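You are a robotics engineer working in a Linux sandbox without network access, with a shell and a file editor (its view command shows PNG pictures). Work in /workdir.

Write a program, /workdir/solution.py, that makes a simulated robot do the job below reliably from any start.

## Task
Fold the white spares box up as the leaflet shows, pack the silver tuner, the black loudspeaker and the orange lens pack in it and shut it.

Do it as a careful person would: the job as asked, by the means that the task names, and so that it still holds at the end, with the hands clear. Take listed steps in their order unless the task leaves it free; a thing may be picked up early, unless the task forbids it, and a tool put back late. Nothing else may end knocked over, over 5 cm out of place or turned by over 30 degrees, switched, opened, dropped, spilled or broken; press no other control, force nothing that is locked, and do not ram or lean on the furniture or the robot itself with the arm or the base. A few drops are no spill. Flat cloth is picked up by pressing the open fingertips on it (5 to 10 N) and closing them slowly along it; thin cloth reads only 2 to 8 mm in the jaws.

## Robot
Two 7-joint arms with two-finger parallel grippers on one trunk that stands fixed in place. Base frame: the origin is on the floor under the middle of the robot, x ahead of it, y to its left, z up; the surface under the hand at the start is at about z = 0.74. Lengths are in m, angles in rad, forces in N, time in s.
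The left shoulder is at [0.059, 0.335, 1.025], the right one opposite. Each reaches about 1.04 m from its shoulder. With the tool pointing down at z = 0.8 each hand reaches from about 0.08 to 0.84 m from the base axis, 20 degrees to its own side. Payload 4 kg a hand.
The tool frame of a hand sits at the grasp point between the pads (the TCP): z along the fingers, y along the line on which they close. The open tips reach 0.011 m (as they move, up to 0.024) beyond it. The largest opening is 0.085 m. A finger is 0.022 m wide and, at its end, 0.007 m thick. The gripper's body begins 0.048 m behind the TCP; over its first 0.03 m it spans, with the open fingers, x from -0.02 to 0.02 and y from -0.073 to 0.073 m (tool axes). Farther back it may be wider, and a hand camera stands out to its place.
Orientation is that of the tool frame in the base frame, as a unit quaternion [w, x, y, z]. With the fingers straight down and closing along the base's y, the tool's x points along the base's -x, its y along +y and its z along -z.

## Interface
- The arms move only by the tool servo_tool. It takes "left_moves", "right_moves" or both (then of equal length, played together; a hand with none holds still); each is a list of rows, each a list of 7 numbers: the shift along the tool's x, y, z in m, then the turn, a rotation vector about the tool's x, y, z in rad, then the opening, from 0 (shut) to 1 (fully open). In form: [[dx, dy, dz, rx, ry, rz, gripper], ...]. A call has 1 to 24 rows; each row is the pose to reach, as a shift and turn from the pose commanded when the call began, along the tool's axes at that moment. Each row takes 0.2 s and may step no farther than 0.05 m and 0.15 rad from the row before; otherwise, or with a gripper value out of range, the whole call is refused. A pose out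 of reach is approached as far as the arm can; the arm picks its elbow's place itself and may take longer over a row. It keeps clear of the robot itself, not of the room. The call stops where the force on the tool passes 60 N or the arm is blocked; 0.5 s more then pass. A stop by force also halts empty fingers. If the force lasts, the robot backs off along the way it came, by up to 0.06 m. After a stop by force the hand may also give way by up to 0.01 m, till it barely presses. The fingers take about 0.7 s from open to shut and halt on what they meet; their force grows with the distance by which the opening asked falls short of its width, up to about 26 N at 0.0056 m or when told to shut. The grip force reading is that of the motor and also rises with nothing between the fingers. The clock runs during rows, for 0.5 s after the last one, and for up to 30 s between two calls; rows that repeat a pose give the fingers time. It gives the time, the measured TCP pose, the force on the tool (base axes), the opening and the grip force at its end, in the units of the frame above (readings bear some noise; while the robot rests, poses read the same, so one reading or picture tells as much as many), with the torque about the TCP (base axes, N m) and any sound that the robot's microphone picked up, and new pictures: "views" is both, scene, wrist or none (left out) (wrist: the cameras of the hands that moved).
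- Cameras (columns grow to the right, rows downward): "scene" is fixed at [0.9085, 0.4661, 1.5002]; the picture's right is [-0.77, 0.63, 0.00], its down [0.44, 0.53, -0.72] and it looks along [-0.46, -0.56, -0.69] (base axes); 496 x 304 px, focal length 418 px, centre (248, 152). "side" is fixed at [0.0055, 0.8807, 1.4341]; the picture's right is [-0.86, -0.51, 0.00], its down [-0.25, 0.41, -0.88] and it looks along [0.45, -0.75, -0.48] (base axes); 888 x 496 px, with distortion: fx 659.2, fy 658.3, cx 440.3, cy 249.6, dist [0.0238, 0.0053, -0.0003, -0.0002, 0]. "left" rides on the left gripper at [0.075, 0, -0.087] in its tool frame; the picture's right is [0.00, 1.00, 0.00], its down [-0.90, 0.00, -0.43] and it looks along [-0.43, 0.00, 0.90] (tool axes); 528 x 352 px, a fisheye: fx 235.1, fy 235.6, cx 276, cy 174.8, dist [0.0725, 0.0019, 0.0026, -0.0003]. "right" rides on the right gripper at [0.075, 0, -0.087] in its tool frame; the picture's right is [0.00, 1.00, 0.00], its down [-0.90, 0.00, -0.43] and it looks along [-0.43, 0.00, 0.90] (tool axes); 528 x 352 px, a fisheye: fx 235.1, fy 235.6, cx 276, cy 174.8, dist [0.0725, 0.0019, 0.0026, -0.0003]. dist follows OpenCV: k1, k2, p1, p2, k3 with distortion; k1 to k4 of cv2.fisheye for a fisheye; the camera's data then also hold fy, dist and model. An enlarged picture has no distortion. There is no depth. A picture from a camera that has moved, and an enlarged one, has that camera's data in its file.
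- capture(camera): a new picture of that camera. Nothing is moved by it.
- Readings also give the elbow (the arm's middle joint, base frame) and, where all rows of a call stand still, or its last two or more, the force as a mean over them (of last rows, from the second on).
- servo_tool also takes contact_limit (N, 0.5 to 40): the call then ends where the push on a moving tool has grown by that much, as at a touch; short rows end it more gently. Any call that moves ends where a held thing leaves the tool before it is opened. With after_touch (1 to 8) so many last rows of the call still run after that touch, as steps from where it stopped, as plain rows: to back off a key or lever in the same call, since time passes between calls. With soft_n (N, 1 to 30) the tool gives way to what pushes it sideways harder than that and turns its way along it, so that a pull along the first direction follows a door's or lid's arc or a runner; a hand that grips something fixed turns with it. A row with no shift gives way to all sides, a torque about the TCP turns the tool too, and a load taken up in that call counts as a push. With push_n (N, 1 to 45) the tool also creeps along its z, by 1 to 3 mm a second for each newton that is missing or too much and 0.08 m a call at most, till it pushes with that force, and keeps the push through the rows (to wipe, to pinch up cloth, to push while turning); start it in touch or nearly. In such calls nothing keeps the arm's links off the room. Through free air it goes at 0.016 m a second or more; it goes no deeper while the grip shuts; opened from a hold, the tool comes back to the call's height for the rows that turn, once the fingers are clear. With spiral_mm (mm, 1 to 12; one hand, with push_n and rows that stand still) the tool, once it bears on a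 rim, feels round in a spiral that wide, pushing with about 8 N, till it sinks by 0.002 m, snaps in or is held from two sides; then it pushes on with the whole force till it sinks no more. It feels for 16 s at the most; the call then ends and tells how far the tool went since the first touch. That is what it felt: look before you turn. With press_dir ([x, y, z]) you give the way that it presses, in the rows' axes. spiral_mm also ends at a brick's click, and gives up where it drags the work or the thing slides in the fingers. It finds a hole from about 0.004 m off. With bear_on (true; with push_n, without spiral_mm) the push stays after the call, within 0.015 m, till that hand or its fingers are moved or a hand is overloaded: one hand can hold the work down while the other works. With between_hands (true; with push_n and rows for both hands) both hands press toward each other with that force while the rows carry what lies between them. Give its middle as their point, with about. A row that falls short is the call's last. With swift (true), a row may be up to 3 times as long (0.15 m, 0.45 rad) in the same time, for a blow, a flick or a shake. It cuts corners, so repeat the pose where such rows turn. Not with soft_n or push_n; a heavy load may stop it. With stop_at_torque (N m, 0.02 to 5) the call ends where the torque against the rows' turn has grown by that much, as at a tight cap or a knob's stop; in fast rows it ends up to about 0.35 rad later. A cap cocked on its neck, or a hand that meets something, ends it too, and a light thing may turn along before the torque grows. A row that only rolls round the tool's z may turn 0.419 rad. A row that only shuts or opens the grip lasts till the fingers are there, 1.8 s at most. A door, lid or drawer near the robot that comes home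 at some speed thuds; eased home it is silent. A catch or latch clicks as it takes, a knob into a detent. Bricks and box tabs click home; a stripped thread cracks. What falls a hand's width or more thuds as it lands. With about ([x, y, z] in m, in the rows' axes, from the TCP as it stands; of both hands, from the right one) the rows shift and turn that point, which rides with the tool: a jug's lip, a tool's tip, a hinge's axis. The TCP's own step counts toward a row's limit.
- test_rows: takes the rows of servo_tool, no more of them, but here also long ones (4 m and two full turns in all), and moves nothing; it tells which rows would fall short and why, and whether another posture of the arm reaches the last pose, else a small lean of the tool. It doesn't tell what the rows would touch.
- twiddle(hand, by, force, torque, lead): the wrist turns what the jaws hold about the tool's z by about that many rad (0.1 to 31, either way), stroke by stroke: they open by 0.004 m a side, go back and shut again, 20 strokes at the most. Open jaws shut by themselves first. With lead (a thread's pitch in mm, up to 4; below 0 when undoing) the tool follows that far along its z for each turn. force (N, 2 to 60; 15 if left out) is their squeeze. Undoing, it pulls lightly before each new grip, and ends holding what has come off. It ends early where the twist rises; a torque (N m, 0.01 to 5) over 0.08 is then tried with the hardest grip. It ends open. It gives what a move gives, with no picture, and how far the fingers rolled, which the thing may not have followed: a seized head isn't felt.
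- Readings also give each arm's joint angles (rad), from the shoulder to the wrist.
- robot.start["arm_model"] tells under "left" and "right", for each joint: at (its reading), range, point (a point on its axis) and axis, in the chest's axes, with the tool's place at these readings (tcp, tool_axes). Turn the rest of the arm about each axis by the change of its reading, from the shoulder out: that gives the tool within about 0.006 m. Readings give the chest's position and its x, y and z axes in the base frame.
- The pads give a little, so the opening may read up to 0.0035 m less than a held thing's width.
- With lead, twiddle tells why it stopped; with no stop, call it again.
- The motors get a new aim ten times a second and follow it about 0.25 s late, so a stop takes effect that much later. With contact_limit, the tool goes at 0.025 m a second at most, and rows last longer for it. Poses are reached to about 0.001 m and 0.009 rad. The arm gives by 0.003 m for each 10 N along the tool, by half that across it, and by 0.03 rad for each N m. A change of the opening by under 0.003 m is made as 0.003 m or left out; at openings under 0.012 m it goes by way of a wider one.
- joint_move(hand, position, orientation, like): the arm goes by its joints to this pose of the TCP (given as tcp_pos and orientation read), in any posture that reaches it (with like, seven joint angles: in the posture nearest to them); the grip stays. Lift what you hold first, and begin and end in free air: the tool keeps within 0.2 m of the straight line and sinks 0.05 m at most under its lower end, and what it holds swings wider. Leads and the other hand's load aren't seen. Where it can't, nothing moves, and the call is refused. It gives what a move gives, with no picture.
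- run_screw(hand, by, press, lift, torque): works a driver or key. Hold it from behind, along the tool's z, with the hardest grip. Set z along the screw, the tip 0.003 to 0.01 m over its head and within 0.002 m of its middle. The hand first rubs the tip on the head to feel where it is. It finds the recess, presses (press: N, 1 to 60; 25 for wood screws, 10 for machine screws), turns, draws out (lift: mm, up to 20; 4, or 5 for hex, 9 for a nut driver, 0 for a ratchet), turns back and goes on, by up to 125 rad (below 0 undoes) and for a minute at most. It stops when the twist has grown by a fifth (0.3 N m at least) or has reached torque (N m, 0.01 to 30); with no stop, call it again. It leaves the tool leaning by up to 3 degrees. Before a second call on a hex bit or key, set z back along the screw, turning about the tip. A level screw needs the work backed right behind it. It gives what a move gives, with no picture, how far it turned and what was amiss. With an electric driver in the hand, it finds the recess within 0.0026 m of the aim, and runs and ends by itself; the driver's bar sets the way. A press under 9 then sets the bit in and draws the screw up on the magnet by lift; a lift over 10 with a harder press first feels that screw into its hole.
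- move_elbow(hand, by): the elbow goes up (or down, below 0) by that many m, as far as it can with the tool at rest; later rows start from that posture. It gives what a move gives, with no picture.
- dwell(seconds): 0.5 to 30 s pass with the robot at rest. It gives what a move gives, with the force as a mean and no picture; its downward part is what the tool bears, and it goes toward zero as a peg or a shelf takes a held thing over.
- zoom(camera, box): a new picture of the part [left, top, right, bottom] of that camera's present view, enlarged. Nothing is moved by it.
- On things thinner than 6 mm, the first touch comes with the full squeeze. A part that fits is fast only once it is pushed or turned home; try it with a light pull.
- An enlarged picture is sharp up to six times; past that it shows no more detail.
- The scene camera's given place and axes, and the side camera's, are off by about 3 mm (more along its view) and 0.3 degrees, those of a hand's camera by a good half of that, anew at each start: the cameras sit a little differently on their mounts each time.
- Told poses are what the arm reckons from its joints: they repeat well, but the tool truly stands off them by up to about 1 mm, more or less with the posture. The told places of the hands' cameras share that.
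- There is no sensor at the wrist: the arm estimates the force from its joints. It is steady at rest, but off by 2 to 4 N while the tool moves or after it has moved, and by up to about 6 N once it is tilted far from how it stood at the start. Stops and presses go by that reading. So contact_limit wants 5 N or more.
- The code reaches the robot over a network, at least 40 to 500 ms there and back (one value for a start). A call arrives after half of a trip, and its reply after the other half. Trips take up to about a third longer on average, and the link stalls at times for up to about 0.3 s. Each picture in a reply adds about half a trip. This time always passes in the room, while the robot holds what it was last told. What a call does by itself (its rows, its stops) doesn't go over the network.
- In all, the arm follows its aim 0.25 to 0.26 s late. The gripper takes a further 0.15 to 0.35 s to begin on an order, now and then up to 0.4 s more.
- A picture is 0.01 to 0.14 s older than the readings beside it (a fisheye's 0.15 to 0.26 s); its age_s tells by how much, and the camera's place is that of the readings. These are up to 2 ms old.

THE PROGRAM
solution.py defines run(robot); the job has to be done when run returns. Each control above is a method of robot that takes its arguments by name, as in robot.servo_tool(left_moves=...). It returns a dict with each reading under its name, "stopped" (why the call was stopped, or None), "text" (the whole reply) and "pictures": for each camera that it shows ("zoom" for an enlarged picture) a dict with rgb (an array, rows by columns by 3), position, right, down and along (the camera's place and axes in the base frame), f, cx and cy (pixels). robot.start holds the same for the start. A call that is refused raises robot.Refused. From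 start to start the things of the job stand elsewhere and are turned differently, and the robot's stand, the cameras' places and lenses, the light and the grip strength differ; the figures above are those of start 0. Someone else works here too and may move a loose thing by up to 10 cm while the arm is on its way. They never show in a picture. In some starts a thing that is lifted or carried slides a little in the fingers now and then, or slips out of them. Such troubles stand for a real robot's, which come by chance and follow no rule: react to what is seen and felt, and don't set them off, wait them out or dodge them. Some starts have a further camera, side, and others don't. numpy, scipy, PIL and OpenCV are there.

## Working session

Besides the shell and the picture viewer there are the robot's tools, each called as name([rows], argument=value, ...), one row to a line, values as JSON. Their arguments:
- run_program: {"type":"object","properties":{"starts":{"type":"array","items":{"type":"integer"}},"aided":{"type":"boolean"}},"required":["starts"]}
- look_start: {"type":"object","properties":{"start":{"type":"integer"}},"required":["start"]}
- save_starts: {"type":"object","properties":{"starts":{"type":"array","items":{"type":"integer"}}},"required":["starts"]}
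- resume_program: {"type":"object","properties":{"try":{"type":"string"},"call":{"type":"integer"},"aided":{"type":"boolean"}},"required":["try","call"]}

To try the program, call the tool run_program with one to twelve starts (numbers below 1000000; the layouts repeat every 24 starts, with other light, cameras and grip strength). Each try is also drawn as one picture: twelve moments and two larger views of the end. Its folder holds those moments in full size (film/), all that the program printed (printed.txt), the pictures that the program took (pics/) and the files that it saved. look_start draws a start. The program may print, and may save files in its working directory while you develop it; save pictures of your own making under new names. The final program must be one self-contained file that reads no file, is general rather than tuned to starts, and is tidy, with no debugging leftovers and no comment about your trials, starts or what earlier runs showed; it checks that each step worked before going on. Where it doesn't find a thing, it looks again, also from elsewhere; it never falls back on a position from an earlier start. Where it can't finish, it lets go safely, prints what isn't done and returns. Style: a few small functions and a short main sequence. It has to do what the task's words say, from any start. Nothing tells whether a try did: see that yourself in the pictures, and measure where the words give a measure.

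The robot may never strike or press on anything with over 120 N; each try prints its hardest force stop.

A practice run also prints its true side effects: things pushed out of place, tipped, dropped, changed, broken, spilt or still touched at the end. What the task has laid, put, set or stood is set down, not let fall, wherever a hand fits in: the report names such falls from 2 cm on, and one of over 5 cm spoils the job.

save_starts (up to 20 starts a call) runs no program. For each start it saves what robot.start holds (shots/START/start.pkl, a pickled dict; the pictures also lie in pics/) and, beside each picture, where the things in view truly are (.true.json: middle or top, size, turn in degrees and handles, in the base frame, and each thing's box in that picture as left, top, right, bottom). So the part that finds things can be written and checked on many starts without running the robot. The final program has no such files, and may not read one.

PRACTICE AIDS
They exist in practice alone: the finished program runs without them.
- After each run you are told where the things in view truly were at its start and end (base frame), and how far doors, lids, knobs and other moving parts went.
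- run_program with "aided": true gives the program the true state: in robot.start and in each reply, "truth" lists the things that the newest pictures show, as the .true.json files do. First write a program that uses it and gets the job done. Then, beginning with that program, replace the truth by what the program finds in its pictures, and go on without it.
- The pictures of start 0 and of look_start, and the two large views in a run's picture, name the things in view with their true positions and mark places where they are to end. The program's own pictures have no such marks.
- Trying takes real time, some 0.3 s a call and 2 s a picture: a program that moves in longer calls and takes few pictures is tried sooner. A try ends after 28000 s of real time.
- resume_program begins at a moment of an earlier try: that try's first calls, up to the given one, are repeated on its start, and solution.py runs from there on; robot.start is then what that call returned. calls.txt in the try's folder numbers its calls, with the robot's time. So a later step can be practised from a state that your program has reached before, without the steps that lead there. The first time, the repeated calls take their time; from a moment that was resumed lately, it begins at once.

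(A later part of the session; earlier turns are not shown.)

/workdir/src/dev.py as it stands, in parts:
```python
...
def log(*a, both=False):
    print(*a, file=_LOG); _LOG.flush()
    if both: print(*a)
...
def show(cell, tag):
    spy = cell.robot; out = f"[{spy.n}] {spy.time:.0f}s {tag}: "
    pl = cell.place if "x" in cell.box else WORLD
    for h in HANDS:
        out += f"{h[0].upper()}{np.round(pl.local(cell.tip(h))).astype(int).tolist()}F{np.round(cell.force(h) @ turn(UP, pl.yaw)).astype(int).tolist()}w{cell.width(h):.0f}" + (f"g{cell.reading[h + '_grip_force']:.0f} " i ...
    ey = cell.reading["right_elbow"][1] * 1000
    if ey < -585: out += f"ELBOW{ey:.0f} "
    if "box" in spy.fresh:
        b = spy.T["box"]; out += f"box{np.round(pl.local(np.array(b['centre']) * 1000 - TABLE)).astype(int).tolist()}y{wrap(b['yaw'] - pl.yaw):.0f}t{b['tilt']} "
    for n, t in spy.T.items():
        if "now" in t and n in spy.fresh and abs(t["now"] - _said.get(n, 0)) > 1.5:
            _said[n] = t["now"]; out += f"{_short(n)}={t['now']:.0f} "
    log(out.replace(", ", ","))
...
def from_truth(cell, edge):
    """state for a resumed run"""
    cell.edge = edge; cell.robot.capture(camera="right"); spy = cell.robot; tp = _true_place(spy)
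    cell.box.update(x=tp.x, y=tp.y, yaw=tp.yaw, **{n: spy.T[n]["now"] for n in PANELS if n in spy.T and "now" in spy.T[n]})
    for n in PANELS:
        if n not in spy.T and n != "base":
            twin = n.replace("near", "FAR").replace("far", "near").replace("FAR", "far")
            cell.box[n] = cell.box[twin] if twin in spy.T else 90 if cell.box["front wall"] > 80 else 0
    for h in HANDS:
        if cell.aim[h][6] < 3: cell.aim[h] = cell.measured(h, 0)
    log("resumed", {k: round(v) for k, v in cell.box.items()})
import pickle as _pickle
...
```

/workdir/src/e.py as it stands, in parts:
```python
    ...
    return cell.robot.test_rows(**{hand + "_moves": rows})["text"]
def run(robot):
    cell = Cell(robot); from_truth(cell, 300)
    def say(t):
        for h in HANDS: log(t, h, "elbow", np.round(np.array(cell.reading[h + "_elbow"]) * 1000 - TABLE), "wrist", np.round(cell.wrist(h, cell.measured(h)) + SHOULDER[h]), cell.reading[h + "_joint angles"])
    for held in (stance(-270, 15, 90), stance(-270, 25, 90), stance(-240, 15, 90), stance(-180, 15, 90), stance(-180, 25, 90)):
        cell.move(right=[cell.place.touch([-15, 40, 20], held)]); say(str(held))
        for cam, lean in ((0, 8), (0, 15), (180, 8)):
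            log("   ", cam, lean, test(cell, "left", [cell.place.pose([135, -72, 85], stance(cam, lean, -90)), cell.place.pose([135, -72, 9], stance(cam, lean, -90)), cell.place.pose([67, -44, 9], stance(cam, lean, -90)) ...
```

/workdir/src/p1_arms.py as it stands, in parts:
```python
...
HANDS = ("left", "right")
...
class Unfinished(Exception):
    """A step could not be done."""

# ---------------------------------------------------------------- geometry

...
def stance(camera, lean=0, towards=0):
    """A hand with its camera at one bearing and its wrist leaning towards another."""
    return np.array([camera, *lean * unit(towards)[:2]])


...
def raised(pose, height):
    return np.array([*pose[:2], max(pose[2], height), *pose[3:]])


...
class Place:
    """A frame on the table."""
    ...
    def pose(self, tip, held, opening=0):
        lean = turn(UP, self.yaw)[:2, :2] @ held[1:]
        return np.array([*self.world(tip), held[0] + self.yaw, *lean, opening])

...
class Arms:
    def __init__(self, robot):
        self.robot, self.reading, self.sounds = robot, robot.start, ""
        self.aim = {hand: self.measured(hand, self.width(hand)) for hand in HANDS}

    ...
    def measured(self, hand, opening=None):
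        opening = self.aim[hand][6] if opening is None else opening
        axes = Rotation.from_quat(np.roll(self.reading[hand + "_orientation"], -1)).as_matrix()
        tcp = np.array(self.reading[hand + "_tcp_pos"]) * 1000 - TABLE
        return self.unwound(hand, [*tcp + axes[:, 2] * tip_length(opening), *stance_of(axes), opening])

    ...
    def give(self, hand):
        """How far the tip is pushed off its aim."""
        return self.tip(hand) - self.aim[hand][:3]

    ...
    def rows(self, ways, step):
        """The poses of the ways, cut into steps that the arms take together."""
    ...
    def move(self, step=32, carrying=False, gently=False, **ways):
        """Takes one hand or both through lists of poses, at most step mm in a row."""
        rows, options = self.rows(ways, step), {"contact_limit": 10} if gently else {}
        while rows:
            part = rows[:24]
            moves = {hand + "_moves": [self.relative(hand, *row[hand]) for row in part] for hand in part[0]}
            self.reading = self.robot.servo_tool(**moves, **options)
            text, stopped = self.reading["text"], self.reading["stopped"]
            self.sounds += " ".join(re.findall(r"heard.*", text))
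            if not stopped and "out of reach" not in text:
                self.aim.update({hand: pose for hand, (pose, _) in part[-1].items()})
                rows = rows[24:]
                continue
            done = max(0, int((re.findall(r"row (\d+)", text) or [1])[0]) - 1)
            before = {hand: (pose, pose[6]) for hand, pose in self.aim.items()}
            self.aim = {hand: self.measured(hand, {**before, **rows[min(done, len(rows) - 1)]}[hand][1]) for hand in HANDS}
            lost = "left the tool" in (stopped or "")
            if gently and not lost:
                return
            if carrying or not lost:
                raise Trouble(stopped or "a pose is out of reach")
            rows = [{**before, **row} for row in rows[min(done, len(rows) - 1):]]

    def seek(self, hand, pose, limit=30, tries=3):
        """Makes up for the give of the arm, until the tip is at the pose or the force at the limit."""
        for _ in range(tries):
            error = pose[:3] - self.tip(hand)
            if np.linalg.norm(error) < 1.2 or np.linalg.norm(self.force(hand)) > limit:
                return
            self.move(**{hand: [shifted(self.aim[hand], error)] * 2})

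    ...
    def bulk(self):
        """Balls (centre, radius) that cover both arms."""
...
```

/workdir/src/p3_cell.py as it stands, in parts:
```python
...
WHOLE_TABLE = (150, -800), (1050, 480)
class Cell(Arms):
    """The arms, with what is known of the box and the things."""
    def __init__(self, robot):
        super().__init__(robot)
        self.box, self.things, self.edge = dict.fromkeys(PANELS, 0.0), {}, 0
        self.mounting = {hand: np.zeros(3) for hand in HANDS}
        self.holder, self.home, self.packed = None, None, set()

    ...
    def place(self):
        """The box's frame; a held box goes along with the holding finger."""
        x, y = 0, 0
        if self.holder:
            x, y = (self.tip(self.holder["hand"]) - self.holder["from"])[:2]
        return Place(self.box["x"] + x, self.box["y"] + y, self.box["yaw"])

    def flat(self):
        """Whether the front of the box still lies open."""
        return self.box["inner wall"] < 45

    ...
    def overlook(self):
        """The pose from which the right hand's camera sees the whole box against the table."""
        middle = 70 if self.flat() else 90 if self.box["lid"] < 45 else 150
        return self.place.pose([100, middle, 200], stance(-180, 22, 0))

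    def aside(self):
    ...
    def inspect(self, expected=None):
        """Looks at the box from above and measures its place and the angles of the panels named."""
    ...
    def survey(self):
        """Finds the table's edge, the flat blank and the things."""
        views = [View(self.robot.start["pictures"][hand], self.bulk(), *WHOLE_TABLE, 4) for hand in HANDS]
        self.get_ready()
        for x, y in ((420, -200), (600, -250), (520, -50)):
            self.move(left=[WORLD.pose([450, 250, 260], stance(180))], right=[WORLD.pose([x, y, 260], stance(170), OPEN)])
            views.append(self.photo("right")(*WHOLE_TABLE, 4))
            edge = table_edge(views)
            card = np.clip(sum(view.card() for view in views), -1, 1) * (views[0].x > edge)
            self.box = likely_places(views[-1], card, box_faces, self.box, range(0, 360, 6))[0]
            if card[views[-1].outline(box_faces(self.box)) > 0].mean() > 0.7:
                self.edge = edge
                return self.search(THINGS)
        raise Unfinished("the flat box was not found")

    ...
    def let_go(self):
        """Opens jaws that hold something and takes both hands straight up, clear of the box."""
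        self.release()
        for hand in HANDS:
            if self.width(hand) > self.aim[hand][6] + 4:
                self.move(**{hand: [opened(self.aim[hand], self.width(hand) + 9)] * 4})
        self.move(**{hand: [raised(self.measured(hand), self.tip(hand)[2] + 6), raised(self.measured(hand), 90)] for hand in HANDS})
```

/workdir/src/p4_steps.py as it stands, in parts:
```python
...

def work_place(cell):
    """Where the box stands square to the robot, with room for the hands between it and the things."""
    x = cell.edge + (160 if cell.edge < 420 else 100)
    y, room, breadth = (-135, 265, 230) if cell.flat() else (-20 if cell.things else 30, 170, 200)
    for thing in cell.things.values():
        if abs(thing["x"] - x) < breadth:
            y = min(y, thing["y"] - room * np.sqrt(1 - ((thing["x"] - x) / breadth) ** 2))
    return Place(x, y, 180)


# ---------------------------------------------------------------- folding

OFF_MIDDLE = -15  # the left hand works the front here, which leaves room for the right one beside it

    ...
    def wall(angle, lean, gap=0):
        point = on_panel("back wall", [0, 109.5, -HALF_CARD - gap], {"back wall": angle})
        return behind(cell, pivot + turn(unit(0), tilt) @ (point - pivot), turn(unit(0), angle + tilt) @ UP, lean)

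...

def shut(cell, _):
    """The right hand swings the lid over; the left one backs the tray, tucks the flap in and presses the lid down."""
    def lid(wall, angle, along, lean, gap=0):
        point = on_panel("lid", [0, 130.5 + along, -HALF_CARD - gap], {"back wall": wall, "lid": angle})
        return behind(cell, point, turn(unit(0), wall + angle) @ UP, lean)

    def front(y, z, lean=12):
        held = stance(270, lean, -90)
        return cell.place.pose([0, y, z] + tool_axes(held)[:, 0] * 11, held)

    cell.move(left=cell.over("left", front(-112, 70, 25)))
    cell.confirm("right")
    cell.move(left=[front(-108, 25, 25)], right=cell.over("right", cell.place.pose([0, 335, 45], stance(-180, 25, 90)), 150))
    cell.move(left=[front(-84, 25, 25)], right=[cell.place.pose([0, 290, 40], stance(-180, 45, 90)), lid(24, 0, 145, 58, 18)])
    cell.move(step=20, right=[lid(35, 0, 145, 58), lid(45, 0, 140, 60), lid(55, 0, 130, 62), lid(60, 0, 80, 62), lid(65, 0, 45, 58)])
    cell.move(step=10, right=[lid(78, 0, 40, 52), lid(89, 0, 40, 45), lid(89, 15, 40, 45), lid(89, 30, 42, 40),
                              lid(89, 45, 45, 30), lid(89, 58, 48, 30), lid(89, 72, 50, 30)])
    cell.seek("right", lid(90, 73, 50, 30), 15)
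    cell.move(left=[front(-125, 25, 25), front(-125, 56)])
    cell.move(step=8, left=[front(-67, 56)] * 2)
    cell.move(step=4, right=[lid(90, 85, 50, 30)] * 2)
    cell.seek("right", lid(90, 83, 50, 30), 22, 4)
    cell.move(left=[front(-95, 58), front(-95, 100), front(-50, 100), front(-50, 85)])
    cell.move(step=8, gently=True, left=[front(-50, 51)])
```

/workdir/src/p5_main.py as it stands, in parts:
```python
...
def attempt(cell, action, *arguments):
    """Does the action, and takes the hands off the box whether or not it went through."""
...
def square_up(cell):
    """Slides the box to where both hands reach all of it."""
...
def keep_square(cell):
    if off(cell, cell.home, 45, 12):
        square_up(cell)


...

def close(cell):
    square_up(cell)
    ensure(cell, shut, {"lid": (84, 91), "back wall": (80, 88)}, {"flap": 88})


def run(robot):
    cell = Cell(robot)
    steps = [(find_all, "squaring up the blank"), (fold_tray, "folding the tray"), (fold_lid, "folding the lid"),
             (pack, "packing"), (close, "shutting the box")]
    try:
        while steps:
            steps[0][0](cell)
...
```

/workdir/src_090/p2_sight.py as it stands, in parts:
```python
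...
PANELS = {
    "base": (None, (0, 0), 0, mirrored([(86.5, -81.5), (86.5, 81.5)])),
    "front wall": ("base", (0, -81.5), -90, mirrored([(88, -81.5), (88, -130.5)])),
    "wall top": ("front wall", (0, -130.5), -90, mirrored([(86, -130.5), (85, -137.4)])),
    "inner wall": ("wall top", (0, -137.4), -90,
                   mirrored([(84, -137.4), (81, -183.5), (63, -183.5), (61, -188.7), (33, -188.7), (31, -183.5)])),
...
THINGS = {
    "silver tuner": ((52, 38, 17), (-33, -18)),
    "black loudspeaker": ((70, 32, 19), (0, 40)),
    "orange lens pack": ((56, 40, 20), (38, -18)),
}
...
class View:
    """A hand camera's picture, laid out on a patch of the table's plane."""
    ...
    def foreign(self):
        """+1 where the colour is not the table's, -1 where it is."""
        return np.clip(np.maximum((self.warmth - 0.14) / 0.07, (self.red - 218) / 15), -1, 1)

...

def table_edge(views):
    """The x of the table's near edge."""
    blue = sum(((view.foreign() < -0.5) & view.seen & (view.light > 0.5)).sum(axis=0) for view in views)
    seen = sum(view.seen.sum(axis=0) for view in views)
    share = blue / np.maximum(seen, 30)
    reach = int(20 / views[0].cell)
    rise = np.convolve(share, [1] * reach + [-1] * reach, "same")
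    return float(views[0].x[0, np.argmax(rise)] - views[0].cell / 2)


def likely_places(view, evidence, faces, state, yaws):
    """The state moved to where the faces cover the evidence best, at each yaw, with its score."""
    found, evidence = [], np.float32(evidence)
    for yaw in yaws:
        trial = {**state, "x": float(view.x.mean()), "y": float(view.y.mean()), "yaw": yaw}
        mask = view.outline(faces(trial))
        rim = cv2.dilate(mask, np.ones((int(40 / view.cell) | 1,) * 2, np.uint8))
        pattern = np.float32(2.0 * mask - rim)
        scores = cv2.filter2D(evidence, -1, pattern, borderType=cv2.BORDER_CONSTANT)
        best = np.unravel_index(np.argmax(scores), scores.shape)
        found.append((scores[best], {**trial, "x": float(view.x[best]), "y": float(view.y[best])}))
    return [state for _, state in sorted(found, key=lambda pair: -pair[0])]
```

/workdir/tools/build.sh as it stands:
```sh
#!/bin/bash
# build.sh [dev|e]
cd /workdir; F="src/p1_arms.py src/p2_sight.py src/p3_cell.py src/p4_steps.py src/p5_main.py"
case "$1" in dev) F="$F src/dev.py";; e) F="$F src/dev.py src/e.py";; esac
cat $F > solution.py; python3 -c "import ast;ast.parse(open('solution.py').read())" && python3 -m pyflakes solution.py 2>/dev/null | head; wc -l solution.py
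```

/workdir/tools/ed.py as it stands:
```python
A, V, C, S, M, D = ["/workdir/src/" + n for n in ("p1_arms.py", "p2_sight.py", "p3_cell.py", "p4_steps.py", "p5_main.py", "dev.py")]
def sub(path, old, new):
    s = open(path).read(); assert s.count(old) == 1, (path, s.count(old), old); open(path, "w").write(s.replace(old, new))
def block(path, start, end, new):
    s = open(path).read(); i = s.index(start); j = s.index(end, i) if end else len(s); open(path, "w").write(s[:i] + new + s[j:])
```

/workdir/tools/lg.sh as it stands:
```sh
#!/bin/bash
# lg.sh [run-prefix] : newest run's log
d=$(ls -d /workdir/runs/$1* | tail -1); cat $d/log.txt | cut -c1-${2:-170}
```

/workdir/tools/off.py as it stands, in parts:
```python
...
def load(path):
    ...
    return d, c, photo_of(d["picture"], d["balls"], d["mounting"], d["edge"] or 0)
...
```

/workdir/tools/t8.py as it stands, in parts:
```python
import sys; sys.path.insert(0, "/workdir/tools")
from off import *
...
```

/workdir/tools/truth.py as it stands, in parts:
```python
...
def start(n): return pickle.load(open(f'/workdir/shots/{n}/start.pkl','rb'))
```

resume_program(try="095_start6", call=81, aided=true)

```text
start 6: the program ran to its end; ended at 158 s after 21 calls; force stops 0; side effects: none; picture: runs/096_start6/film.png
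truly, at the start (base frame, m): white spares box middle [0.527, -0.063, 0.741], turned 168.0 degrees; silver tuner middle [0.386, 0.232, 0.748], turned -5.0 degrees; white spares box inside top [0.526, -0.065, 0.743], turned 168.0 degrees; black loudspeaker middle [0.353, 0.073, 0.749], turned -36.0 degrees; orange lens pack middle [0.582, 0.191, 0.75], turned -94.0 degrees; white spares box right back ear middle [0.396, -0.144, 0.741], turned to 0.0 degrees (shut 90.0, open 0.0); black panel frame middle [0.416, 0.415, 0.744], turned -90.0 degrees; white spares box back wall middle [0.505, -0.167, 0.741], turned to -0.0 degrees (shut 90.0, open 0.0); small diffuser middle [0.596, 0.405, 0.761], turned -90.0 degrees; white spares box right side middle [0.418, -0.04, 0.741], turned to 0.0 degrees (shut 90.0, open 0.0); white spares box right lid wing middle [0.385, -0.249, 0.741], turned to 0.0 degrees (shut 90.0, open 0.0); white spares box lid middle [0.484, -0.266, 0.741], turned to 0.0 degrees (shut 90.0, open 0.0); white spares box left back ear middle [0.614, -0.189, 0.741], turned to 0.0 degrees (shut 90.0, open 0.0); white spares box inner wall middle [0.56, 0.095, 0.741], turned to 0.0 degrees (shut 90.0, open 0.0); white spares box right front ear middle [0.44, 0.065, 0.741], turned to -0.0 degrees (shut 90.0, open 0.0); white spares box left side middle [0.635, -0.086, 0.741], turned to 0.0 degrees (shut 90.0, open 0.0)
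truly, at the end (base frame, m): white spares box middle [0.457, -0.164, 0.741], turned -179.0 degrees; silver tuner middle [0.386, 0.232, 0.748], turned -5.0 degrees; white spares box inside top [0.457, -0.166, 0.743], turned -179.0 degrees; black loudspeaker middle [0.353, 0.073, 0.749], turned -36.0 degrees; orange lens pack middle [0.582, 0.191, 0.75], turned -94.0 degrees; white spares box left back ear middle [0.52, -0.243, 0.769], turned to 87.1 degrees (shut 90.0, open 0.0); white spares box back wall middle [0.458, -0.271, 0.741], turned to 0.0 degrees (shut 90.0, open 0.0); white spares box right back ear middle [0.395, -0.245, 0.769], turned to 85.7 degrees (shut 90.0, open 0.0); white spares box left side middle [0.546, -0.163, 0.766], turned to 82.7 degrees (shut 90.0, open 0.0); white spares box right side middle [0.367, -0.165, 0.766], turned to 82.9 degrees (shut 90.0, open 0.0); white spares box front wall middle [0.456, -0.058, 0.742], turned to 0.1 degrees (shut 90.0, open 0.0); white spares box lid middle [0.459, -0.372, 0.741], turned to -0.0 degrees (shut 90.0, open 0.0); white spares box left front ear middle [0.564, -0.062, 0.763], turned to -39.7 degrees (shut 90.0, open 0.0); white spares box wall top middle [0.455, -0.03, 0.742], turned to -0.0 degrees (shut 90.0, open 0.0); white spares box right front ear middle [0.347, -0.065, 0.764], turned to -39.9 degrees (shut 90.0, open 0.0); white spares box left lid wing middle [0.56, -0.374, 0.742], turned to 0.0 degrees (shut 90.0, open 0.0)
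truly, parts that move: white spares box right back ear turns from 90 (shut) to 0 (open) degrees: 0 at the start, -77.9 to 167.3 on the way, 85.7 at the end; white spares box back wall turns from 90 (shut) to 0 (open) degrees: -0 at the start, -0 to 0.2 on the way, 0 at the end; white spares box right side turns from 90 (shut) to 0 (open) degrees: 0 at the start, 0 to 160.8 on the way, 82.9 at the end; white spares box right lid wing turns from 90 (shut) to 0 (open) degrees: 0 at the start, 0 to 0 on the way, 0 at the end; white spares box lid turns from 90 (shut) to 0 (open) degrees: 0 at the start, -0.1 to 0 on the way, -0 at the end; white spares box left back ear turns from 90 (shut) to 0 (open) degrees: 0 at the start, -78.9 to 168.3 on the way, 87.1 at the end; white spares box inner wall turns from 90 (shut) to 0 (open) degrees: 0 at the start, 0 to 0 on the way, -0 at the end; white spares box right front ear turns from 90 (shut) to 0 (open) degrees: -0 at the start, -77.9 to 0.4 on the way, -39.9 at the end
```

```bash
cd /workdir; sh tools/lg.sh 096 200 | grep -v "run:" | grep -v " left elbow" | tail -n +2;  sh tools/lg.sh 096 200 | grep " left elbow" | head -1
```

```text
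[-2.70000000e+02  9.18485099e-16  1.50000000e+01] right elbow [304. -97. 537.] wrist [ 474. -281.  346.] [-2.424, -0.915, -2.108, 1.932, -1.197, 1.14, -0.62]
    0 8 every row is in reach
    0 15 every row is in reach
    180 8 every row is in reach
[-2.7000000e+02  1.5308085e-15  2.5000000e+01] right elbow [ 340. -145.  539.] wrist [ 474. -335.  328.] [-2.602, -0.909, -2.199, 1.951, -1.265, 1.236, -0.447]
    0 8 every row is in reach
    0 15 every row is in reach
    180 8 every row is in reach
[-2.40000000e+02  9.18485099e-16  1.50000000e+01] right elbow [ 301. -110.  551.] wrist [ 470. -279.  347.] [-2.45, -0.874, -2.173, 1.941, -1.169, 1.079, -0.112]
    0 8 every row is in reach
    0 15 every row is in reach
    180 8 every row is in reach
[-1.80000000e+02  9.18485099e-16  1.50000000e+01] right elbow [ 307. -145.  571.] wrist [ 473. -286.  344.] [-2.552, -0.812, -2.325, 1.939, -1.091, 0.974, 0.888]
    0 8 every row is in reach
    0 15 every row is in reach
    180 8 every row is in reach
[-1.8000000e+02  1.5308085e-15  2.5000000e+01] right elbow [ 339. -187.  566.] wrist [ 473. -338.  326.] [-2.721, -0.827, -2.396, 1.957, -1.178, 1.079, 1.079]
    0 8 every row is in reach
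    0 15 every row is in reach
    180 8 every row is in reach
[-2.70000000e+02  9.18485099e-16  1.50000000e+01] left elbow [277. 387. 641.] wrist [456. 190. 473.] [-0.223, 0.574, -0.838, 1.798, 0.257, 0.819, 1.777]
```

```bash
cd /workdir; python3 - <<'EOF'
import pickle, glob, numpy as np
for r in ("095_start6","095_start5","095_start10"):
    print(r)
    for f in sorted(glob.glob(f"runs/{r}/photo*.pkl"))[:22]:
        d=pickle.load(open(f,"rb")); b=d["balls"]; n=len(b)//2
        print("  ",f[-7:-4], d["caller"][:8].ljust(8), "L elbow",np.round(b[n-1][0]).astype(int),"wrist",np.round(b[n-8][0]).astype(int)," R elbow",np.round(b[-1][0]).astype(int),"wrist",np.round(b[-8][0]).astype(int)) if d["caller"] in("inspect","calibrate") else None
EOF
```

```text
095_start6
   009 calibrat L elbow [204 233 668] wrist [484 109 594]  R elbow [ 314 -347  620] wrist [ 536 -135  554]
   012 calibrat L elbow [204 233 668] wrist [484 109 594]  R elbow [ 227 -264  665] wrist [ 487 -127  553]
   016 inspect  L elbow [344 438 576] wrist [599 285 473]  R elbow [ 123 -272  697] wrist [291 -85 509]
   027 inspect  L elbow [276 382 642] wrist [456 189 473]  R elbow [ -18 -284  696] wrist [ 231 -238  510]
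   038 inspect  L elbow [276 383 642] wrist [457 189 473]  R elbow [ -20 -278  695] wrist [ 230 -237  509]
   067 inspect  L elbow [276 384 642] wrist [453 188 473]  R elbow [ -24 -231  685] wrist [ 235 -241  508]
   080 inspect  L elbow [277 388 641] wrist [455 191 472]  R elbow [ -27 -231  684] wrist [ 234 -238  509]
   088 inspect  L elbow [276 386 642] wrist [455 191 472]  R elbow [ -13 -230  687] wrist [ 238 -236  498]
   094 inspect  L elbow [274 385 643] wrist [452 191 472]  R elbow [ -32 -229  683] wrist [ 230 -238  510]
   102 inspect  L elbow [275 388 642] wrist [451 193 471]  R elbow [ -16 -230  687] wrist [ 235 -240  497]
   108 inspect  L elbow [273 388 643] wrist [449 192 472]  R elbow [ -34 -221  680] wrist [ 230 -241  510]
095_start5
   009 calibrat L elbow [246 212 644] wrist [539 110 595]  R elbow [ 249 -441  644] wrist [ 530 -332  553]
   012 calibrat L elbow [246 212 644] wrist [539 110 595]  R elbow [ 194 -342  683] wrist [ 480 -322  553]
   016 inspect  L elbow [431 222 451] wrist [693  49 469]  R elbow [ 106 -317  703] wrist [ 320 -194  508]
   026 inspect  L elbow [309 348 624] wrist [508 157 473]  R elbow [  43 -327  705] wrist [ 282 -271  508]
   035 inspect  L elbow [309 347 624] wrist [508 156 473]  R elbow [  42 -326  705] wrist [ 281 -272  509]
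   071 inspect  L elbow [308 352 624] wrist [508 162 473]  R elbow [  52 -334  706] wrist [ 287 -269  508]
   084 inspect  L elbow [302 350 629] wrist [499 161 473]  R elbow [  53 -336  706] wrist [ 291 -278  508]
   097 inspect  L elbow [302 351 629] wrist [500 162 473]  R elbow [  57 -342  706] wrist [ 292 -275  508]
   129 inspect  L elbow [301 347 629] wrist [500 161 473]  R elbow [  52 -334  705] wrist [ 294 -298  508]
   137 inspect  L elbow [282 399 635] wrist [508 252 473]  R elbow [  80 -335  705] wrist [ 282 -194  509]
   149 inspect  L elbow [280 395 637] wrist [507 252 473]  R elbow [  79 -336  705] wrist [ 281 -196  509]
095_start10
   009 calibrat L elbow [285 198 615] wrist [585 108 594]  R elbow [ 395 -320  540] wrist [ 668 -163  553]
   012 calibrat L elbow [285 198 615] wrist [585 107 594]  R elbow [ 326 -266  604] wrist [ 616 -156  554]
   016 inspect  L elbow [311 402 615] wrist [550 257 472]  R elbow [ 183 -312  687] wrist [ 421 -207  510]
   026 inspect  L elbow [326 392 605] wrist [555 222 473]  R elbow [ 109 -318  703] wrist [ 330 -206  509]
   036 inspect  L elbow [326 391 605] wrist [556 221 473]  R elbow [ 109 -318  703] wrist [ 330 -207  509]
   048 inspect  L elbow [332 394 600] wrist [562 222 473]  R elbow [ 115 -313  702] wrist [ 340 -206  510]
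   084 inspect  L elbow [323 397 606] wrist [549 224 472]  R elbow [ 119 -320  701] wrist [ 341 -209  510]
   097 inspect  L elbow [320 394 610] wrist [545 222 473]  R elbow [ 122 -320  701] wrist [ 347 -214  509]
   110 inspect  L elbow [319 393 611] wrist [544 223 472]  R elbow [ 121 -320  701] wrist [ 348 -214  510]
   142 inspect  L elbow [320 391 610] wrist [546 221 472]  R elbow [ 116 -320  702] wrist [ 349 -233  510]
   150 inspect  L elbow [301 454 607] wrist [558 333 473]  R elbow [ 142 -279  694] wrist [ 330 -108  509]
```

```bash
cd /workdir
python3 - <<'EOF'
import sys; sys.path.insert(0, "/workdir/tools")
from ed import *
block(V, "def table_edge(views):", "def likely_places", '''def table_bounds(views):
    """The x of the table's near edge, and the y to which it is seen to reach on the right."""
    blue = sum((view.foreign() < -0.5) & view.seen & (view.light > 0.5) for view in views)
    share = blue.sum(axis=0) / np.maximum(sum(view.seen for view in views).sum(axis=0), 30)
    cell, x, y = views[0].cell, views[0].x[0], views[0].y[:, 0]
    rise = np.convolve(share, np.repeat([1, -1], int(20 / cell)), "same")
    return float(x[np.argmax(rise)] - cell / 2), float(y[np.argmax((blue > 0).sum(axis=1) * cell > 100)])


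''')
sub(C, "edge = table_edge(views)", "edge, end = table_bounds(views)")
sub(C, "self.edge = edge\n", "self.edge, self.end = edge, end\n")
sub(C, "self.box, self.things, self.edge = dict.fromkeys(PANELS, 0.0), {}, 0", "self.box, self.things, self.edge, self.end = dict.fromkeys(PANELS, 0.0), {}, 0, 0")
sub(C, '''        return self.place.pose([100, middle, 200], stance(-180, 22, 0))
''', '''        lean = np.clip((self.box["x"] - 480) / 3.5, 6, 22)
        return self.place.pose([20 + 3.6 * lean, middle, 200], stance(-180, lean, 0))
''')
sub(C, '''raised(self.measured(hand), 90)] for hand in HANDS})
''', '''raised(self.measured(hand), 90)] for hand in HANDS})
        self.aim.update({hand: self.measured(hand) for hand in HANDS if np.linalg.norm(self.give(hand)) > 6})
''')
sub(A, '''            self.aim = {hand: self.measured(hand, {**before, **rows[min(done, len(rows) - 1)]}[hand][1]) for hand in HANDS}
''', '''            rows = [{**before, **row} for row in rows[min(done, len(rows) - 1):]]
            self.aim.update({hand: self.measured(hand, rows[0][hand][1]) for hand in (HANDS if stopped else ways)})
''')
sub(A, '''            rows = [{**before, **row} for row in rows[min(done, len(rows) - 1):]]

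    def seek''', '''
    def seek''')
block(S, "def work_place(cell):", "# ------", '''def work_place(cell):
    """Where the box stands square to the robot, with room for the arms between it, the things and the wall."""
    x = cell.edge + (160 if cell.edge < 420 else 100)
    if not cell.things:
        return Place(x, max(cell.box["y"], cell.end + 720), 180)
    y, room, breadth = (-135, 265, 230) if cell.flat() else (-20, 170, 200)
    for thing in cell.things.values():
        if abs(thing["x"] - x) < breadth:
            y = min(y, thing["y"] - room * np.sqrt(1 - ((thing["x"] - x) / breadth) ** 2))
    return Place(x, y, 180)


''')
sub(S, "    if not cell.things:\n        return Place(x, max", "    if len(cell.packed) == len(THINGS):\n        return Place(x, max")
sub(S, "def shut(cell, _):", "def shut(cell):")
block(M, "def close(cell):", "def run(", '''def close(cell):
    for _ in range(5):
        square_up(cell)
        attempt(cell, shut)
        cell.inspect({"back wall": 88, "lid": 92, "flap": 88})
        if cell.box["back wall"] + cell.box["lid"] > 175:
            return
    raise Unfinished("the lid would not stay down")


''')
sub(D, '''    if "box" in spy.fresh:
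''', '''    for h in HANDS:
        if cell.reading[h + "_joint angles"][1] < 0.03: out += f"J2{h[0]}{cell.reading[h + '_joint angles'][1]:.2f} "
    if "box" in spy.fresh:
''')
sub(D, "cell.edge = edge; cell.robot.capture", "cell.edge = edge; cell.end = -700; cell.robot.capture")
sub(D, '''    log("resumed",''', '''    cell.home = cell.place
    log("resumed",''')
EOF
sed -n '/def move(self/,/def seek/p' src/p1_arms.py; cat > tools/t9.py <<'EOF'
import sys; sys.path.insert(0, "/workdir/tools")
from off import *
for s in range(24):
    d = pickle.load(open(f"/workdir/shots/{s}/start.pkl","rb"))
    class R: start=d
    c = Cell(R); views=[View(d["pictures"][h], c.bulk(), *WHOLE_TABLE, 4) for h in HANDS]
    print(s, table_bounds(views), end="; ")
EOF
python3 tools/t9.py
```

```text
    def move(self, step=32, carrying=False, gently=False, **ways):
        """Takes one hand or both through lists of poses, at most step mm in a row."""
        rows, options = self.rows(ways, step), {"contact_limit": 10} if gently else {}
        while rows:
            part = rows[:24]
            moves = {hand + "_moves": [self.relative(hand, *row[hand]) for row in part] for hand in part[0]}
            self.reading = self.robot.servo_tool(**moves, **options)
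            text, stopped = self.reading["text"], self.reading["stopped"]
            self.sounds += " ".join(re.findall(r"heard.*", text))
            if not stopped and "out of reach" not in text:
                self.aim.update({hand: pose for hand, (pose, _) in part[-1].items()})
                rows = rows[24:]
                continue
            done = max(0, int((re.findall(r"row (\d+)", text) or [1])[0]) - 1)
            before = {hand: (pose, pose[6]) for hand, pose in self.aim.items()}
            rows = [{**before, **row} for row in rows[min(done, len(rows) - 1):]]
            self.aim.update({hand: self.measured(hand, rows[0][hand][1]) for hand in (HANDS if stopped else ways)})
            lost = "left the tool" in (stopped or "")
            if gently and not lost:
                return
            if carrying or not lost:
                raise Trouble(stopped or "a pose is out of reach")

    def seek(self, hand, pose, limit=30, tries=3):
0 (396.0, -780.0); 1 (400.0, -732.0); 2 (348.0, -800.0); 3 (344.0, -800.0); 4 (348.0, -732.0); 5 (348.0, -800.0); 6 (296.0, -736.0); 7 (344.0, -800.0); 8 (348.0, -784.0); 9 (396.0, -736.0); 10 (396.0, -684.0); 11 (396.0, -784.0); 12 (296.0, -732.0); 13 (348.0, -736.0); 14 (448.0, -736.0); 15 (344.0, -800.0); 16 (448.0, -800.0); 17 (448.0, -784.0); 18 (396.0, -688.0); 19 (496.0, -784.0); 20 (396.0, -688.0); 21 (348.0, -684.0); 22 (448.0, -740.0); 23 (444.0, -800.0); 
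```

```bash
cd /workdir; python3 - <<'EOF'
import sys; sys.path.insert(0, "/workdir/tools")
from ed import *
sub(M, '''    for _ in range(5):
        square_up(cell)
        attempt(cell, shut)
''', '''    square_up(cell)
    for _ in range(5):
        keep_square(cell)
        attempt(cell, shut)
''')
sub(A, '''            self.sounds += " ".join(re.findall(r"heard.*", text))
''', '')
sub(A, '''self.robot, self.reading, self.sounds = robot, robot.start, ""''', '''self.robot, self.reading = robot, robot.start''')
EOF
grep -n sounds src/*.py; sh tools/build.sh dev; cat > tools/sm.sh <<'EOF'
#!/bin/bash
# sm.sh runprefix : exceptions, odd postures and worst fits of each start
for d in /workdir/runs/$1*; do echo "== $(basename $d) $(grep -oE 'ELBOW-[0-9]+' $d/log.txt | sort | tail -1) $(grep -oE 'J2[lr][-0-9.]+' $d/log.txt | sort | head -1) calls $(wc -l < $d/calls.txt)"
grep -E "FIT inspect.*\(|EXC|leant|thud|THING.*true" $d/log.txt | sed -E 's/FIT inspect:[0-9]+ //; s/at [-0-9.,]+ //; s/ L\[.*//' | cut -c1-${2:-100}; done
EOF
```

```text
1197 solution.py
```

run_program(starts=[30,36,26,27], aided=true)

```text
start 30: the program ran to its end; ended at 566 s after 283 calls; force stops 0; side effects: none; picture: runs/097_start30/film.png
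truly, at the start (base frame, m): white spares box middle [0.527, -0.063, 0.741], turned 168.0 degrees; silver tuner middle [0.386, 0.232, 0.748], turned -5.0 degrees; white spares box inside top [0.526, -0.065, 0.743], turned 168.0 degrees; black loudspeaker middle [0.353, 0.073, 0.749], turned -36.0 degrees; orange lens pack middle [0.582, 0.191, 0.75], turned -94.0 degrees; black panel frame middle [0.416, 0.415, 0.744], turned -90.0 degrees; small diffuser middle [0.596, 0.405, 0.761], turned -90.0 degrees; white spares box right side middle [0.418, -0.04, 0.741], turned to 0.0 degrees (shut 90.0, open 0.0); white spares box right back ear middle [0.396, -0.144, 0.741], turned to 0.0 degrees (shut 90.0, open 0.0); white spares box back wall middle [0.505, -0.167, 0.741], turned to -0.0 degrees (shut 90.0, open 0.0); white spares box inner wall middle [0.56, 0.095, 0.741], turned to 0.0 degrees (shut 90.0, open 0.0); white spares box right front ear middle [0.44, 0.065, 0.741], turned to -0.0 degrees (shut 90.0, open 0.0); white spares box wall top middle [0.554, 0.068, 0.741], turned to -0.0 degrees (shut 90.0, open 0.0); white spares box front wall middle [0.548, 0.041, 0.741], turned to -0.0 degrees (shut 90.0, open 0.0); white spares box right lid wing middle [0.385, -0.249, 0.741], turned to 0.0 degrees (shut 90.0, open 0.0); white spares box lid middle [0.484, -0.266, 0.741], turned to 0.0 degrees (shut 90.0, open 0.0)
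truly, at the end (base frame, m): white spares box middle [0.46, -0.016, 0.741], turned -180.0 degrees; silver tuner middle [0.498, 0.002, 0.751], turned 0.0 degrees; white spares box inside top [0.46, -0.018, 0.743], turned -180.0 degrees; black loudspeaker middle [0.458, -0.055, 0.752], turned -1.0 degrees; orange lens pack middle [0.422, 0.002, 0.753], turned 179.0 degrees; white spares box right back ear middle [0.401, -0.095, 0.766], turned to 89.5 degrees (shut 90.0, open 0.0); white spares box back wall middle [0.46, -0.099, 0.766], turned to 87.8 degrees (shut 90.0, open 0.0); white spares box wall top middle [0.459, 0.062, 0.791], turned to 78.7 degrees (shut 90.0, open 0.0); white spares box lid middle [0.46, -0.023, 0.788], turned to 94.2 degrees (shut 90.0, open 0.0); black panel frame middle [0.416, 0.415, 0.744], turned -90.0 degrees; white spares box left back ear middle [0.519, -0.094, 0.766], turned to 89.5 degrees (shut 90.0, open 0.0); white spares box front wall middle [0.459, 0.066, 0.766], turned to 89.5 degrees (shut 90.0, open 0.0); white spares box inner wall middle [0.459, 0.059, 0.768], turned to 100.3 degrees (shut 90.0, open 0.0); white spares box right lid wing middle [0.38, -0.021, 0.769], turned to 97.8 degrees (shut 90.0, open 0.0); white spares box left front ear middle [0.517, 0.062, 0.766], turned to 89.6 degrees (shut 90.0, open 0.0); white spares box right front ear middle [0.402, 0.062, 0.766], turned to 89.6 degrees (shut 90.0, open 0.0)
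truly, parts that move: white spares box right side turns from 90 (shut) to 0 (open) degrees: 0 at the start, 0 to 160.8 on the way, 89 at the end; white spares box right back ear turns from 90 (shut) to 0 (open) degrees: 0 at the start, -77.8 to 167.9 on the way, 89.5 at the end; white spares box back wall turns from 90 (shut) to 0 (open) degrees: -0 at the start, -2.2 to 90.5 on the way, 87.8 at the end; white spares box inner wall turns from 90 (shut) to 0 (open) degrees: 0 at the start, 0 to 125.3 on the way, 100.3 at the end; white spares box right front ear turns from 90 (shut) to 0 (open) degrees: -0 at the start, -77.9 to 167.4 on the way, 89.6 at the end; white spares box wall top turns from 90 (shut) to 0 (open) degrees: -0 at the start, -0 to 87.6 on the way, 78.7 at the end; white spares box front wall turns from 90 (shut) to 0 (open) degrees: -0 at the start, -0.2 to 92.2 on the way, 89.5 at the end; white spares box right lid wing turns from 90 (shut) to 0 (open) degrees: 0 at the start, 0 to 168.7 on the way, 97.8 at the end
carry: stopped in row 5 (left hand): the held thing left the tool; the commanded pose is now the measured one
The box is folded, packed and shut.

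start 36: the program ran to its end; ended at 530 s after 265 calls; force stops 0; side effects: none; picture: runs/097_start36/film.png
truly, at the start (base frame, m): white spares box middle [0.489, -0.119, 0.741], turned 174.0 degrees; silver tuner middle [0.489, 0.126, 0.748], turned -63.0 degrees; white spares box inside top [0.489, -0.121, 0.743], turned 174.0 degrees; black loudspeaker middle [0.386, 0.191, 0.749], turned -32.0 degrees; orange lens pack middle [0.58, 0.196, 0.75], turned -175.0 degrees; white spares box left side middle [0.6, -0.131, 0.741], turned to 0.0 degrees (shut 90.0, open 0.0); white spares box back wall middle [0.478, -0.225, 0.741], turned to -0.0 degrees (shut 90.0, open 0.0); white spares box left back ear middle [0.589, -0.236, 0.741], turned to 0.0 degrees (shut 90.0, open 0.0); white spares box front wall middle [0.501, -0.013, 0.741], turned to -0.0 degrees (shut 90.0, open 0.0); white spares box right side middle [0.379, -0.107, 0.741], turned to 0.0 degrees (shut 90.0, open 0.0); white spares box left front ear middle [0.611, -0.024, 0.741], turned to -0.0 degrees (shut 90.0, open 0.0); white spares box wall top middle [0.504, 0.015, 0.741], turned to -0.0 degrees (shut 90.0, open 0.0); white spares box right back ear middle [0.368, -0.212, 0.741], turned to 0.0 degrees (shut 90.0, open 0.0); white spares box lid middle [0.467, -0.325, 0.741], turned to 0.0 degrees (shut 90.0, open 0.0); white spares box inner wall middle [0.507, 0.042, 0.741], turned to 0.0 degrees (shut 90.0, open 0.0); white spares box left lid wing middle [0.567, -0.339, 0.741], turned to 0.0 degrees (shut 90.0, open 0.0)
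truly, at the end (base frame, m): white spares box middle [0.454, -0.015, 0.741], turned -178.0 degrees; silver tuner middle [0.495, 0.006, 0.751], turned 2.0 degrees; white spares box inside top [0.454, -0.017, 0.743], turned -178.0 degrees; black loudspeaker middle [0.457, -0.053, 0.752], turned 2.0 degrees; orange lens pack middle [0.487, 0.09, 0.75], turned -178.0 degrees; white spares box lid flap middle [0.463, -0.292, 0.832], turned to 52.0 degrees (shut 90.0, open 0.0); white spares box lid middle [0.46, -0.214, 0.787], turned to -2.0 degrees (shut 90.0, open 0.0); white spares box left lid wing middle [0.539, -0.208, 0.805], turned to 98.7 degrees (shut 90.0, open 0.0); white spares box right lid wing middle [0.38, -0.213, 0.805], turned to 96.7 degrees (shut 90.0, open 0.0); white spares box wall top middle [0.451, 0.063, 0.791], turned to 85.6 degrees (shut 90.0, open 0.0); white spares box front wall middle [0.451, 0.067, 0.766], turned to 89.4 degrees (shut 90.0, open 0.0); white spares box inner wall middle [0.451, 0.06, 0.767], turned to 93.5 degrees (shut 90.0, open 0.0); white spares box right front ear middle [0.393, 0.061, 0.766], turned to 89.6 degrees (shut 90.0, open 0.0); white spares box left front ear middle [0.508, 0.065, 0.766], turned to 89.6 degrees (shut 90.0, open 0.0); white spares box right side middle [0.367, -0.018, 0.766], turned to 89.3 degrees (shut 90.0, open 0.0); white spares box left side middle [0.54, -0.012, 0.766], turned to 89.3 degrees (shut 90.0, open 0.0)
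truly, parts that move: white spares box left side turns from 90 (shut) to 0 (open) degrees: 0 at the start, 0 to 161.1 on the way, 89.3 at the end; white spares box back wall turns from 90 (shut) to 0 (open) degrees: -0 at the start, -2.2 to 78.6 on the way, 22.3 at the end; white spares box left back ear turns from 90 (shut) to 0 (open) degrees: 0 at the start, -78.7 to 170.5 on the way, 87.2 at the end; white spares box front wall turns from 90 (shut) to 0 (open) degrees: -0 at the start, -0.1 to 92.2 on the way, 89.4 at the end; white spares box right side turns from 90 (shut) to 0 (open) degrees: 0 at the start, 0 to 160.6 on the way, 89.3 at the end; white spares box left front ear turns from 90 (shut) to 0 (open) degrees: -0 at the start, -78.7 to 168.5 on the way, 89.6 at the end; white spares box wall top turns from 90 (shut) to 0 (open) degrees: -0 at the start, -0 to 91.7 on the way, 85.6 at the end; white spares box right back ear turns from 90 (shut) to 0 (open) degrees: 0 at the start, -77.5 to 166.9 on the way, 85.5 at the end
carry: stopped in row 12 (left hand): the held thing left the tool; the commanded pose is now the measured one
carry: a finger came down on the orange lens pack
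Stopped: not packed: orange lens pack. Not done: packing, shutting the box

start 26: the program ran to its end; ended at 591 s after 266 calls; force stops 0; side effects: none; picture: runs/097_start26/film.png
truly, at the start (base frame, m): white spares box middle [0.505, -0.282, 0.741], turned -172.0 degrees; silver tuner middle [0.436, -0.004, 0.748], turned 55.0 degrees; white spares box inside top [0.505, -0.283, 0.743], turned -172.0 degrees; black loudspeaker middle [0.524, 0.116, 0.749], turned -159.0 degrees; orange lens pack middle [0.617, -0.034, 0.75], turned 162.0 degrees; white spares box back wall middle [0.52, -0.387, 0.741], turned to -0.0 degrees (shut 90.0, open 0.0); white spares box left back ear middle [0.63, -0.371, 0.741], turned to 0.0 degrees (shut 90.0, open 0.0); white spares box left lid wing middle [0.634, -0.476, 0.741], turned to 0.0 degrees (shut 90.0, open 0.0); white spares box lid middle [0.534, -0.487, 0.741], turned to 0.0 degrees (shut 90.0, open 0.0); white spares box left side middle [0.615, -0.266, 0.741], turned to 0.0 degrees (shut 90.0, open 0.0); white spares box right back ear middle [0.41, -0.402, 0.741], turned to 0.0 degrees (shut 90.0, open 0.0); white spares box right lid wing middle [0.434, -0.504, 0.741], turned to 0.0 degrees (shut 90.0, open 0.0); white spares box lid flap middle [0.547, -0.582, 0.741], turned to 0.0 degrees (shut 90.0, open 0.0); white spares box right side middle [0.395, -0.297, 0.741], turned to 0.0 degrees (shut 90.0, open 0.0); small diffuser middle [0.646, 0.305, 0.761], turned -90.0 degrees; white spares box front wall middle [0.49, -0.176, 0.741], turned to -0.0 degrees (shut 90.0, open 0.0)
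truly, at the end (base frame, m): white spares box middle [0.505, -0.073, 0.741], turned 180.0 degrees; silver tuner middle [0.547, -0.055, 0.751], turned 0.0 degrees; white spares box inside top [0.505, -0.075, 0.743], turned 180.0 degrees; black loudspeaker middle [0.508, -0.112, 0.752], turned -180.0 degrees; orange lens pack middle [0.47, -0.054, 0.753], turned -180.0 degrees; black panel frame middle [0.466, 0.315, 0.744], turned -90.0 degrees; white spares box right back ear middle [0.446, -0.151, 0.766], turned to 89.5 degrees (shut 90.0, open 0.0); white spares box back wall middle [0.505, -0.155, 0.766], turned to 87.6 degrees (shut 90.0, open 0.0); white spares box wall top middle [0.505, 0.006, 0.791], turned to 83.7 degrees (shut 90.0, open 0.0); small diffuser middle [0.646, 0.305, 0.761], turned -90.0 degrees; white spares box lid middle [0.505, -0.08, 0.788], turned to 94.3 degrees (shut 90.0, open 0.0); white spares box front wall middle [0.505, 0.009, 0.766], turned to 89.4 degrees (shut 90.0, open 0.0); white spares box left back ear middle [0.564, -0.152, 0.766], turned to 89.5 degrees (shut 90.0, open 0.0); white spares box inner wall middle [0.505, 0.002, 0.767], turned to 95.4 degrees (shut 90.0, open 0.0); white spares box left front ear middle [0.563, 0.005, 0.766], turned to 89.6 degrees (shut 90.0, open 0.0); white spares box lid flap middle [0.505, -0.003, 0.765], turned to 85.4 degrees (shut 90.0, open 0.0)
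truly, parts that move: white spares box back wall turns from 90 (shut) to 0 (open) degrees: -0 at the start, -2.3 to 90.5 on the way, 87.6 at the end; white spares box left back ear turns from 90 (shut) to 0 (open) degrees: 0 at the start, -78.9 to 168.3 on the way, 89.5 at the end; white spares box left lid wing turns from 90 (shut) to 0 (open) degrees: 0 at the start, 0 to 168.9 on the way, 98.9 at the end; white spares box lid turns from 90 (shut) to 0 (open) degrees: 0 at the start, -1.1 to 94.3 on the way, 94.3 at the end; white spares box left side turns from 90 (shut) to 0 (open) degrees: 0 at the start, 0 to 161.3 on the way, 89.3 at the end; white spares box right back ear turns from 90 (shut) to 0 (open) degrees: 0 at the start, -77.8 to 168.3 on the way, 89.5 at the end; white spares box right lid wing turns from 90 (shut) to 0 (open) degrees: 0 at the start, 0 to 166.5 on the way, 96.8 at the end; white spares box lid flap turns from 90 (shut) to 0 (open) degrees: 0 at the start, 0 to 110.8 on the way, 85.4 at the end
carry: stopped in row 5 (left hand): the held thing left the tool; the commanded pose is now the measured one
The box is folded, packed and shut.

start 27: the program ran to its end; ended at 620 s after 287 calls; force stops 0; side effects: none; picture: runs/097_start27/film.png
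truly, at the start (base frame, m): white spares box middle [0.562, -0.216, 0.741], turned 176.0 degrees; silver tuner middle [0.443, 0.09, 0.748], turned 172.0 degrees; white spares box inside top [0.562, -0.217, 0.743], turned 176.0 degrees; black loudspeaker middle [0.725, 0.011, 0.749], turned 148.0 degrees; orange lens pack middle [0.525, 0.049, 0.75], turned -2.0 degrees; white spares box back wall middle [0.555, -0.322, 0.741], turned to -0.0 degrees (shut 90.0, open 0.0); white spares box lid middle [0.548, -0.422, 0.741], turned to 0.0 degrees (shut 90.0, open 0.0); white spares box right back ear middle [0.444, -0.313, 0.741], turned to 0.0 degrees (shut 90.0, open 0.0); white spares box right lid wing middle [0.447, -0.418, 0.741], turned to 0.0 degrees (shut 90.0, open 0.0); white spares box left back ear middle [0.666, -0.329, 0.741], turned to 0.0 degrees (shut 90.0, open 0.0); white spares box left lid wing middle [0.648, -0.433, 0.741], turned to 0.0 degrees (shut 90.0, open 0.0); white spares box right side middle [0.452, -0.208, 0.741], turned to 0.0 degrees (shut 90.0, open 0.0); white spares box lid flap middle [0.541, -0.518, 0.741], turned to 0.0 degrees (shut 90.0, open 0.0); white spares box left side middle [0.673, -0.223, 0.741], turned to 0.0 degrees (shut 90.0, open 0.0); white spares box front wall middle [0.57, -0.109, 0.741], turned to -0.0 degrees (shut 90.0, open 0.0); black panel frame middle [0.466, 0.315, 0.744], turned -90.0 degrees
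truly, at the end (base frame, m): white spares box middle [0.505, -0.073, 0.741], turned -180.0 degrees; silver tuner middle [0.539, -0.052, 0.751], turned 179.0 degrees; white spares box inside top [0.505, -0.075, 0.743], turned -180.0 degrees; black loudspeaker middle [0.507, -0.11, 0.752], turned 180.0 degrees; orange lens pack middle [0.471, -0.052, 0.753], turned -1.0 degrees; black panel frame middle [0.466, 0.315, 0.744], turned -90.0 degrees; white spares box right back ear middle [0.446, -0.151, 0.766], turned to 89.4 degrees (shut 90.0, open 0.0); white spares box back wall middle [0.505, -0.155, 0.766], turned to 87.6 degrees (shut 90.0, open 0.0); white spares box wall top middle [0.505, 0.006, 0.791], turned to 87.8 degrees (shut 90.0, open 0.0); small diffuser middle [0.646, 0.305, 0.761], turned -90.0 degrees; white spares box lid middle [0.505, -0.08, 0.788], turned to 94.5 degrees (shut 90.0, open 0.0); white spares box left back ear middle [0.564, -0.151, 0.766], turned to 89.5 degrees (shut 90.0, open 0.0); white spares box front wall middle [0.505, 0.009, 0.766], turned to 89.4 degrees (shut 90.0, open 0.0); white spares box inner wall middle [0.505, 0.002, 0.767], turned to 91.4 degrees (shut 90.0, open 0.0); white spares box right lid wing middle [0.426, -0.077, 0.769], turned to 99.5 degrees (shut 90.0, open 0.0); white spares box left front ear middle [0.562, 0.006, 0.766], turned to 89.6 degrees (shut 90.0, open 0.0)
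truly, parts that move: white spares box back wall turns from 90 (shut) to 0 (open) degrees: -0 at the start, -2.2 to 90.5 on the way, 87.6 at the end; white spares box lid turns from 90 (shut) to 0 (open) degrees: 0 at the start, -1.5 to 94.5 on the way, 94.5 at the end; white spares box right back ear turns from 90 (shut) to 0 (open) degrees: 0 at the start, -77.9 to 167 on the way, 89.4 at the end; white spares box right lid wing turns from 90 (shut) to 0 (open) degrees: 0 at the start, 0 to 168.4 on the way, 99.5 at the end; white spares box left back ear turns from 90 (shut) to 0 (open) degrees: 0 at the start, -78.9 to 170.3 on the way, 89.5 at the end; white spares box left lid wing turns from 90 (shut) to 0 (open) degrees: 0 at the start, 0 to 170.2 on the way, 99.6 at the end; white spares box right side turns from 90 (shut) to 0 (open) degrees: 0 at the start, 0 to 160.8 on the way, 89.5 at the end; white spares box lid flap turns from 90 (shut) to 0 (open) degrees: 0 at the start, 0 to 109.8 on the way, 85.2 at the end
The box is folded, packed and shut.
```

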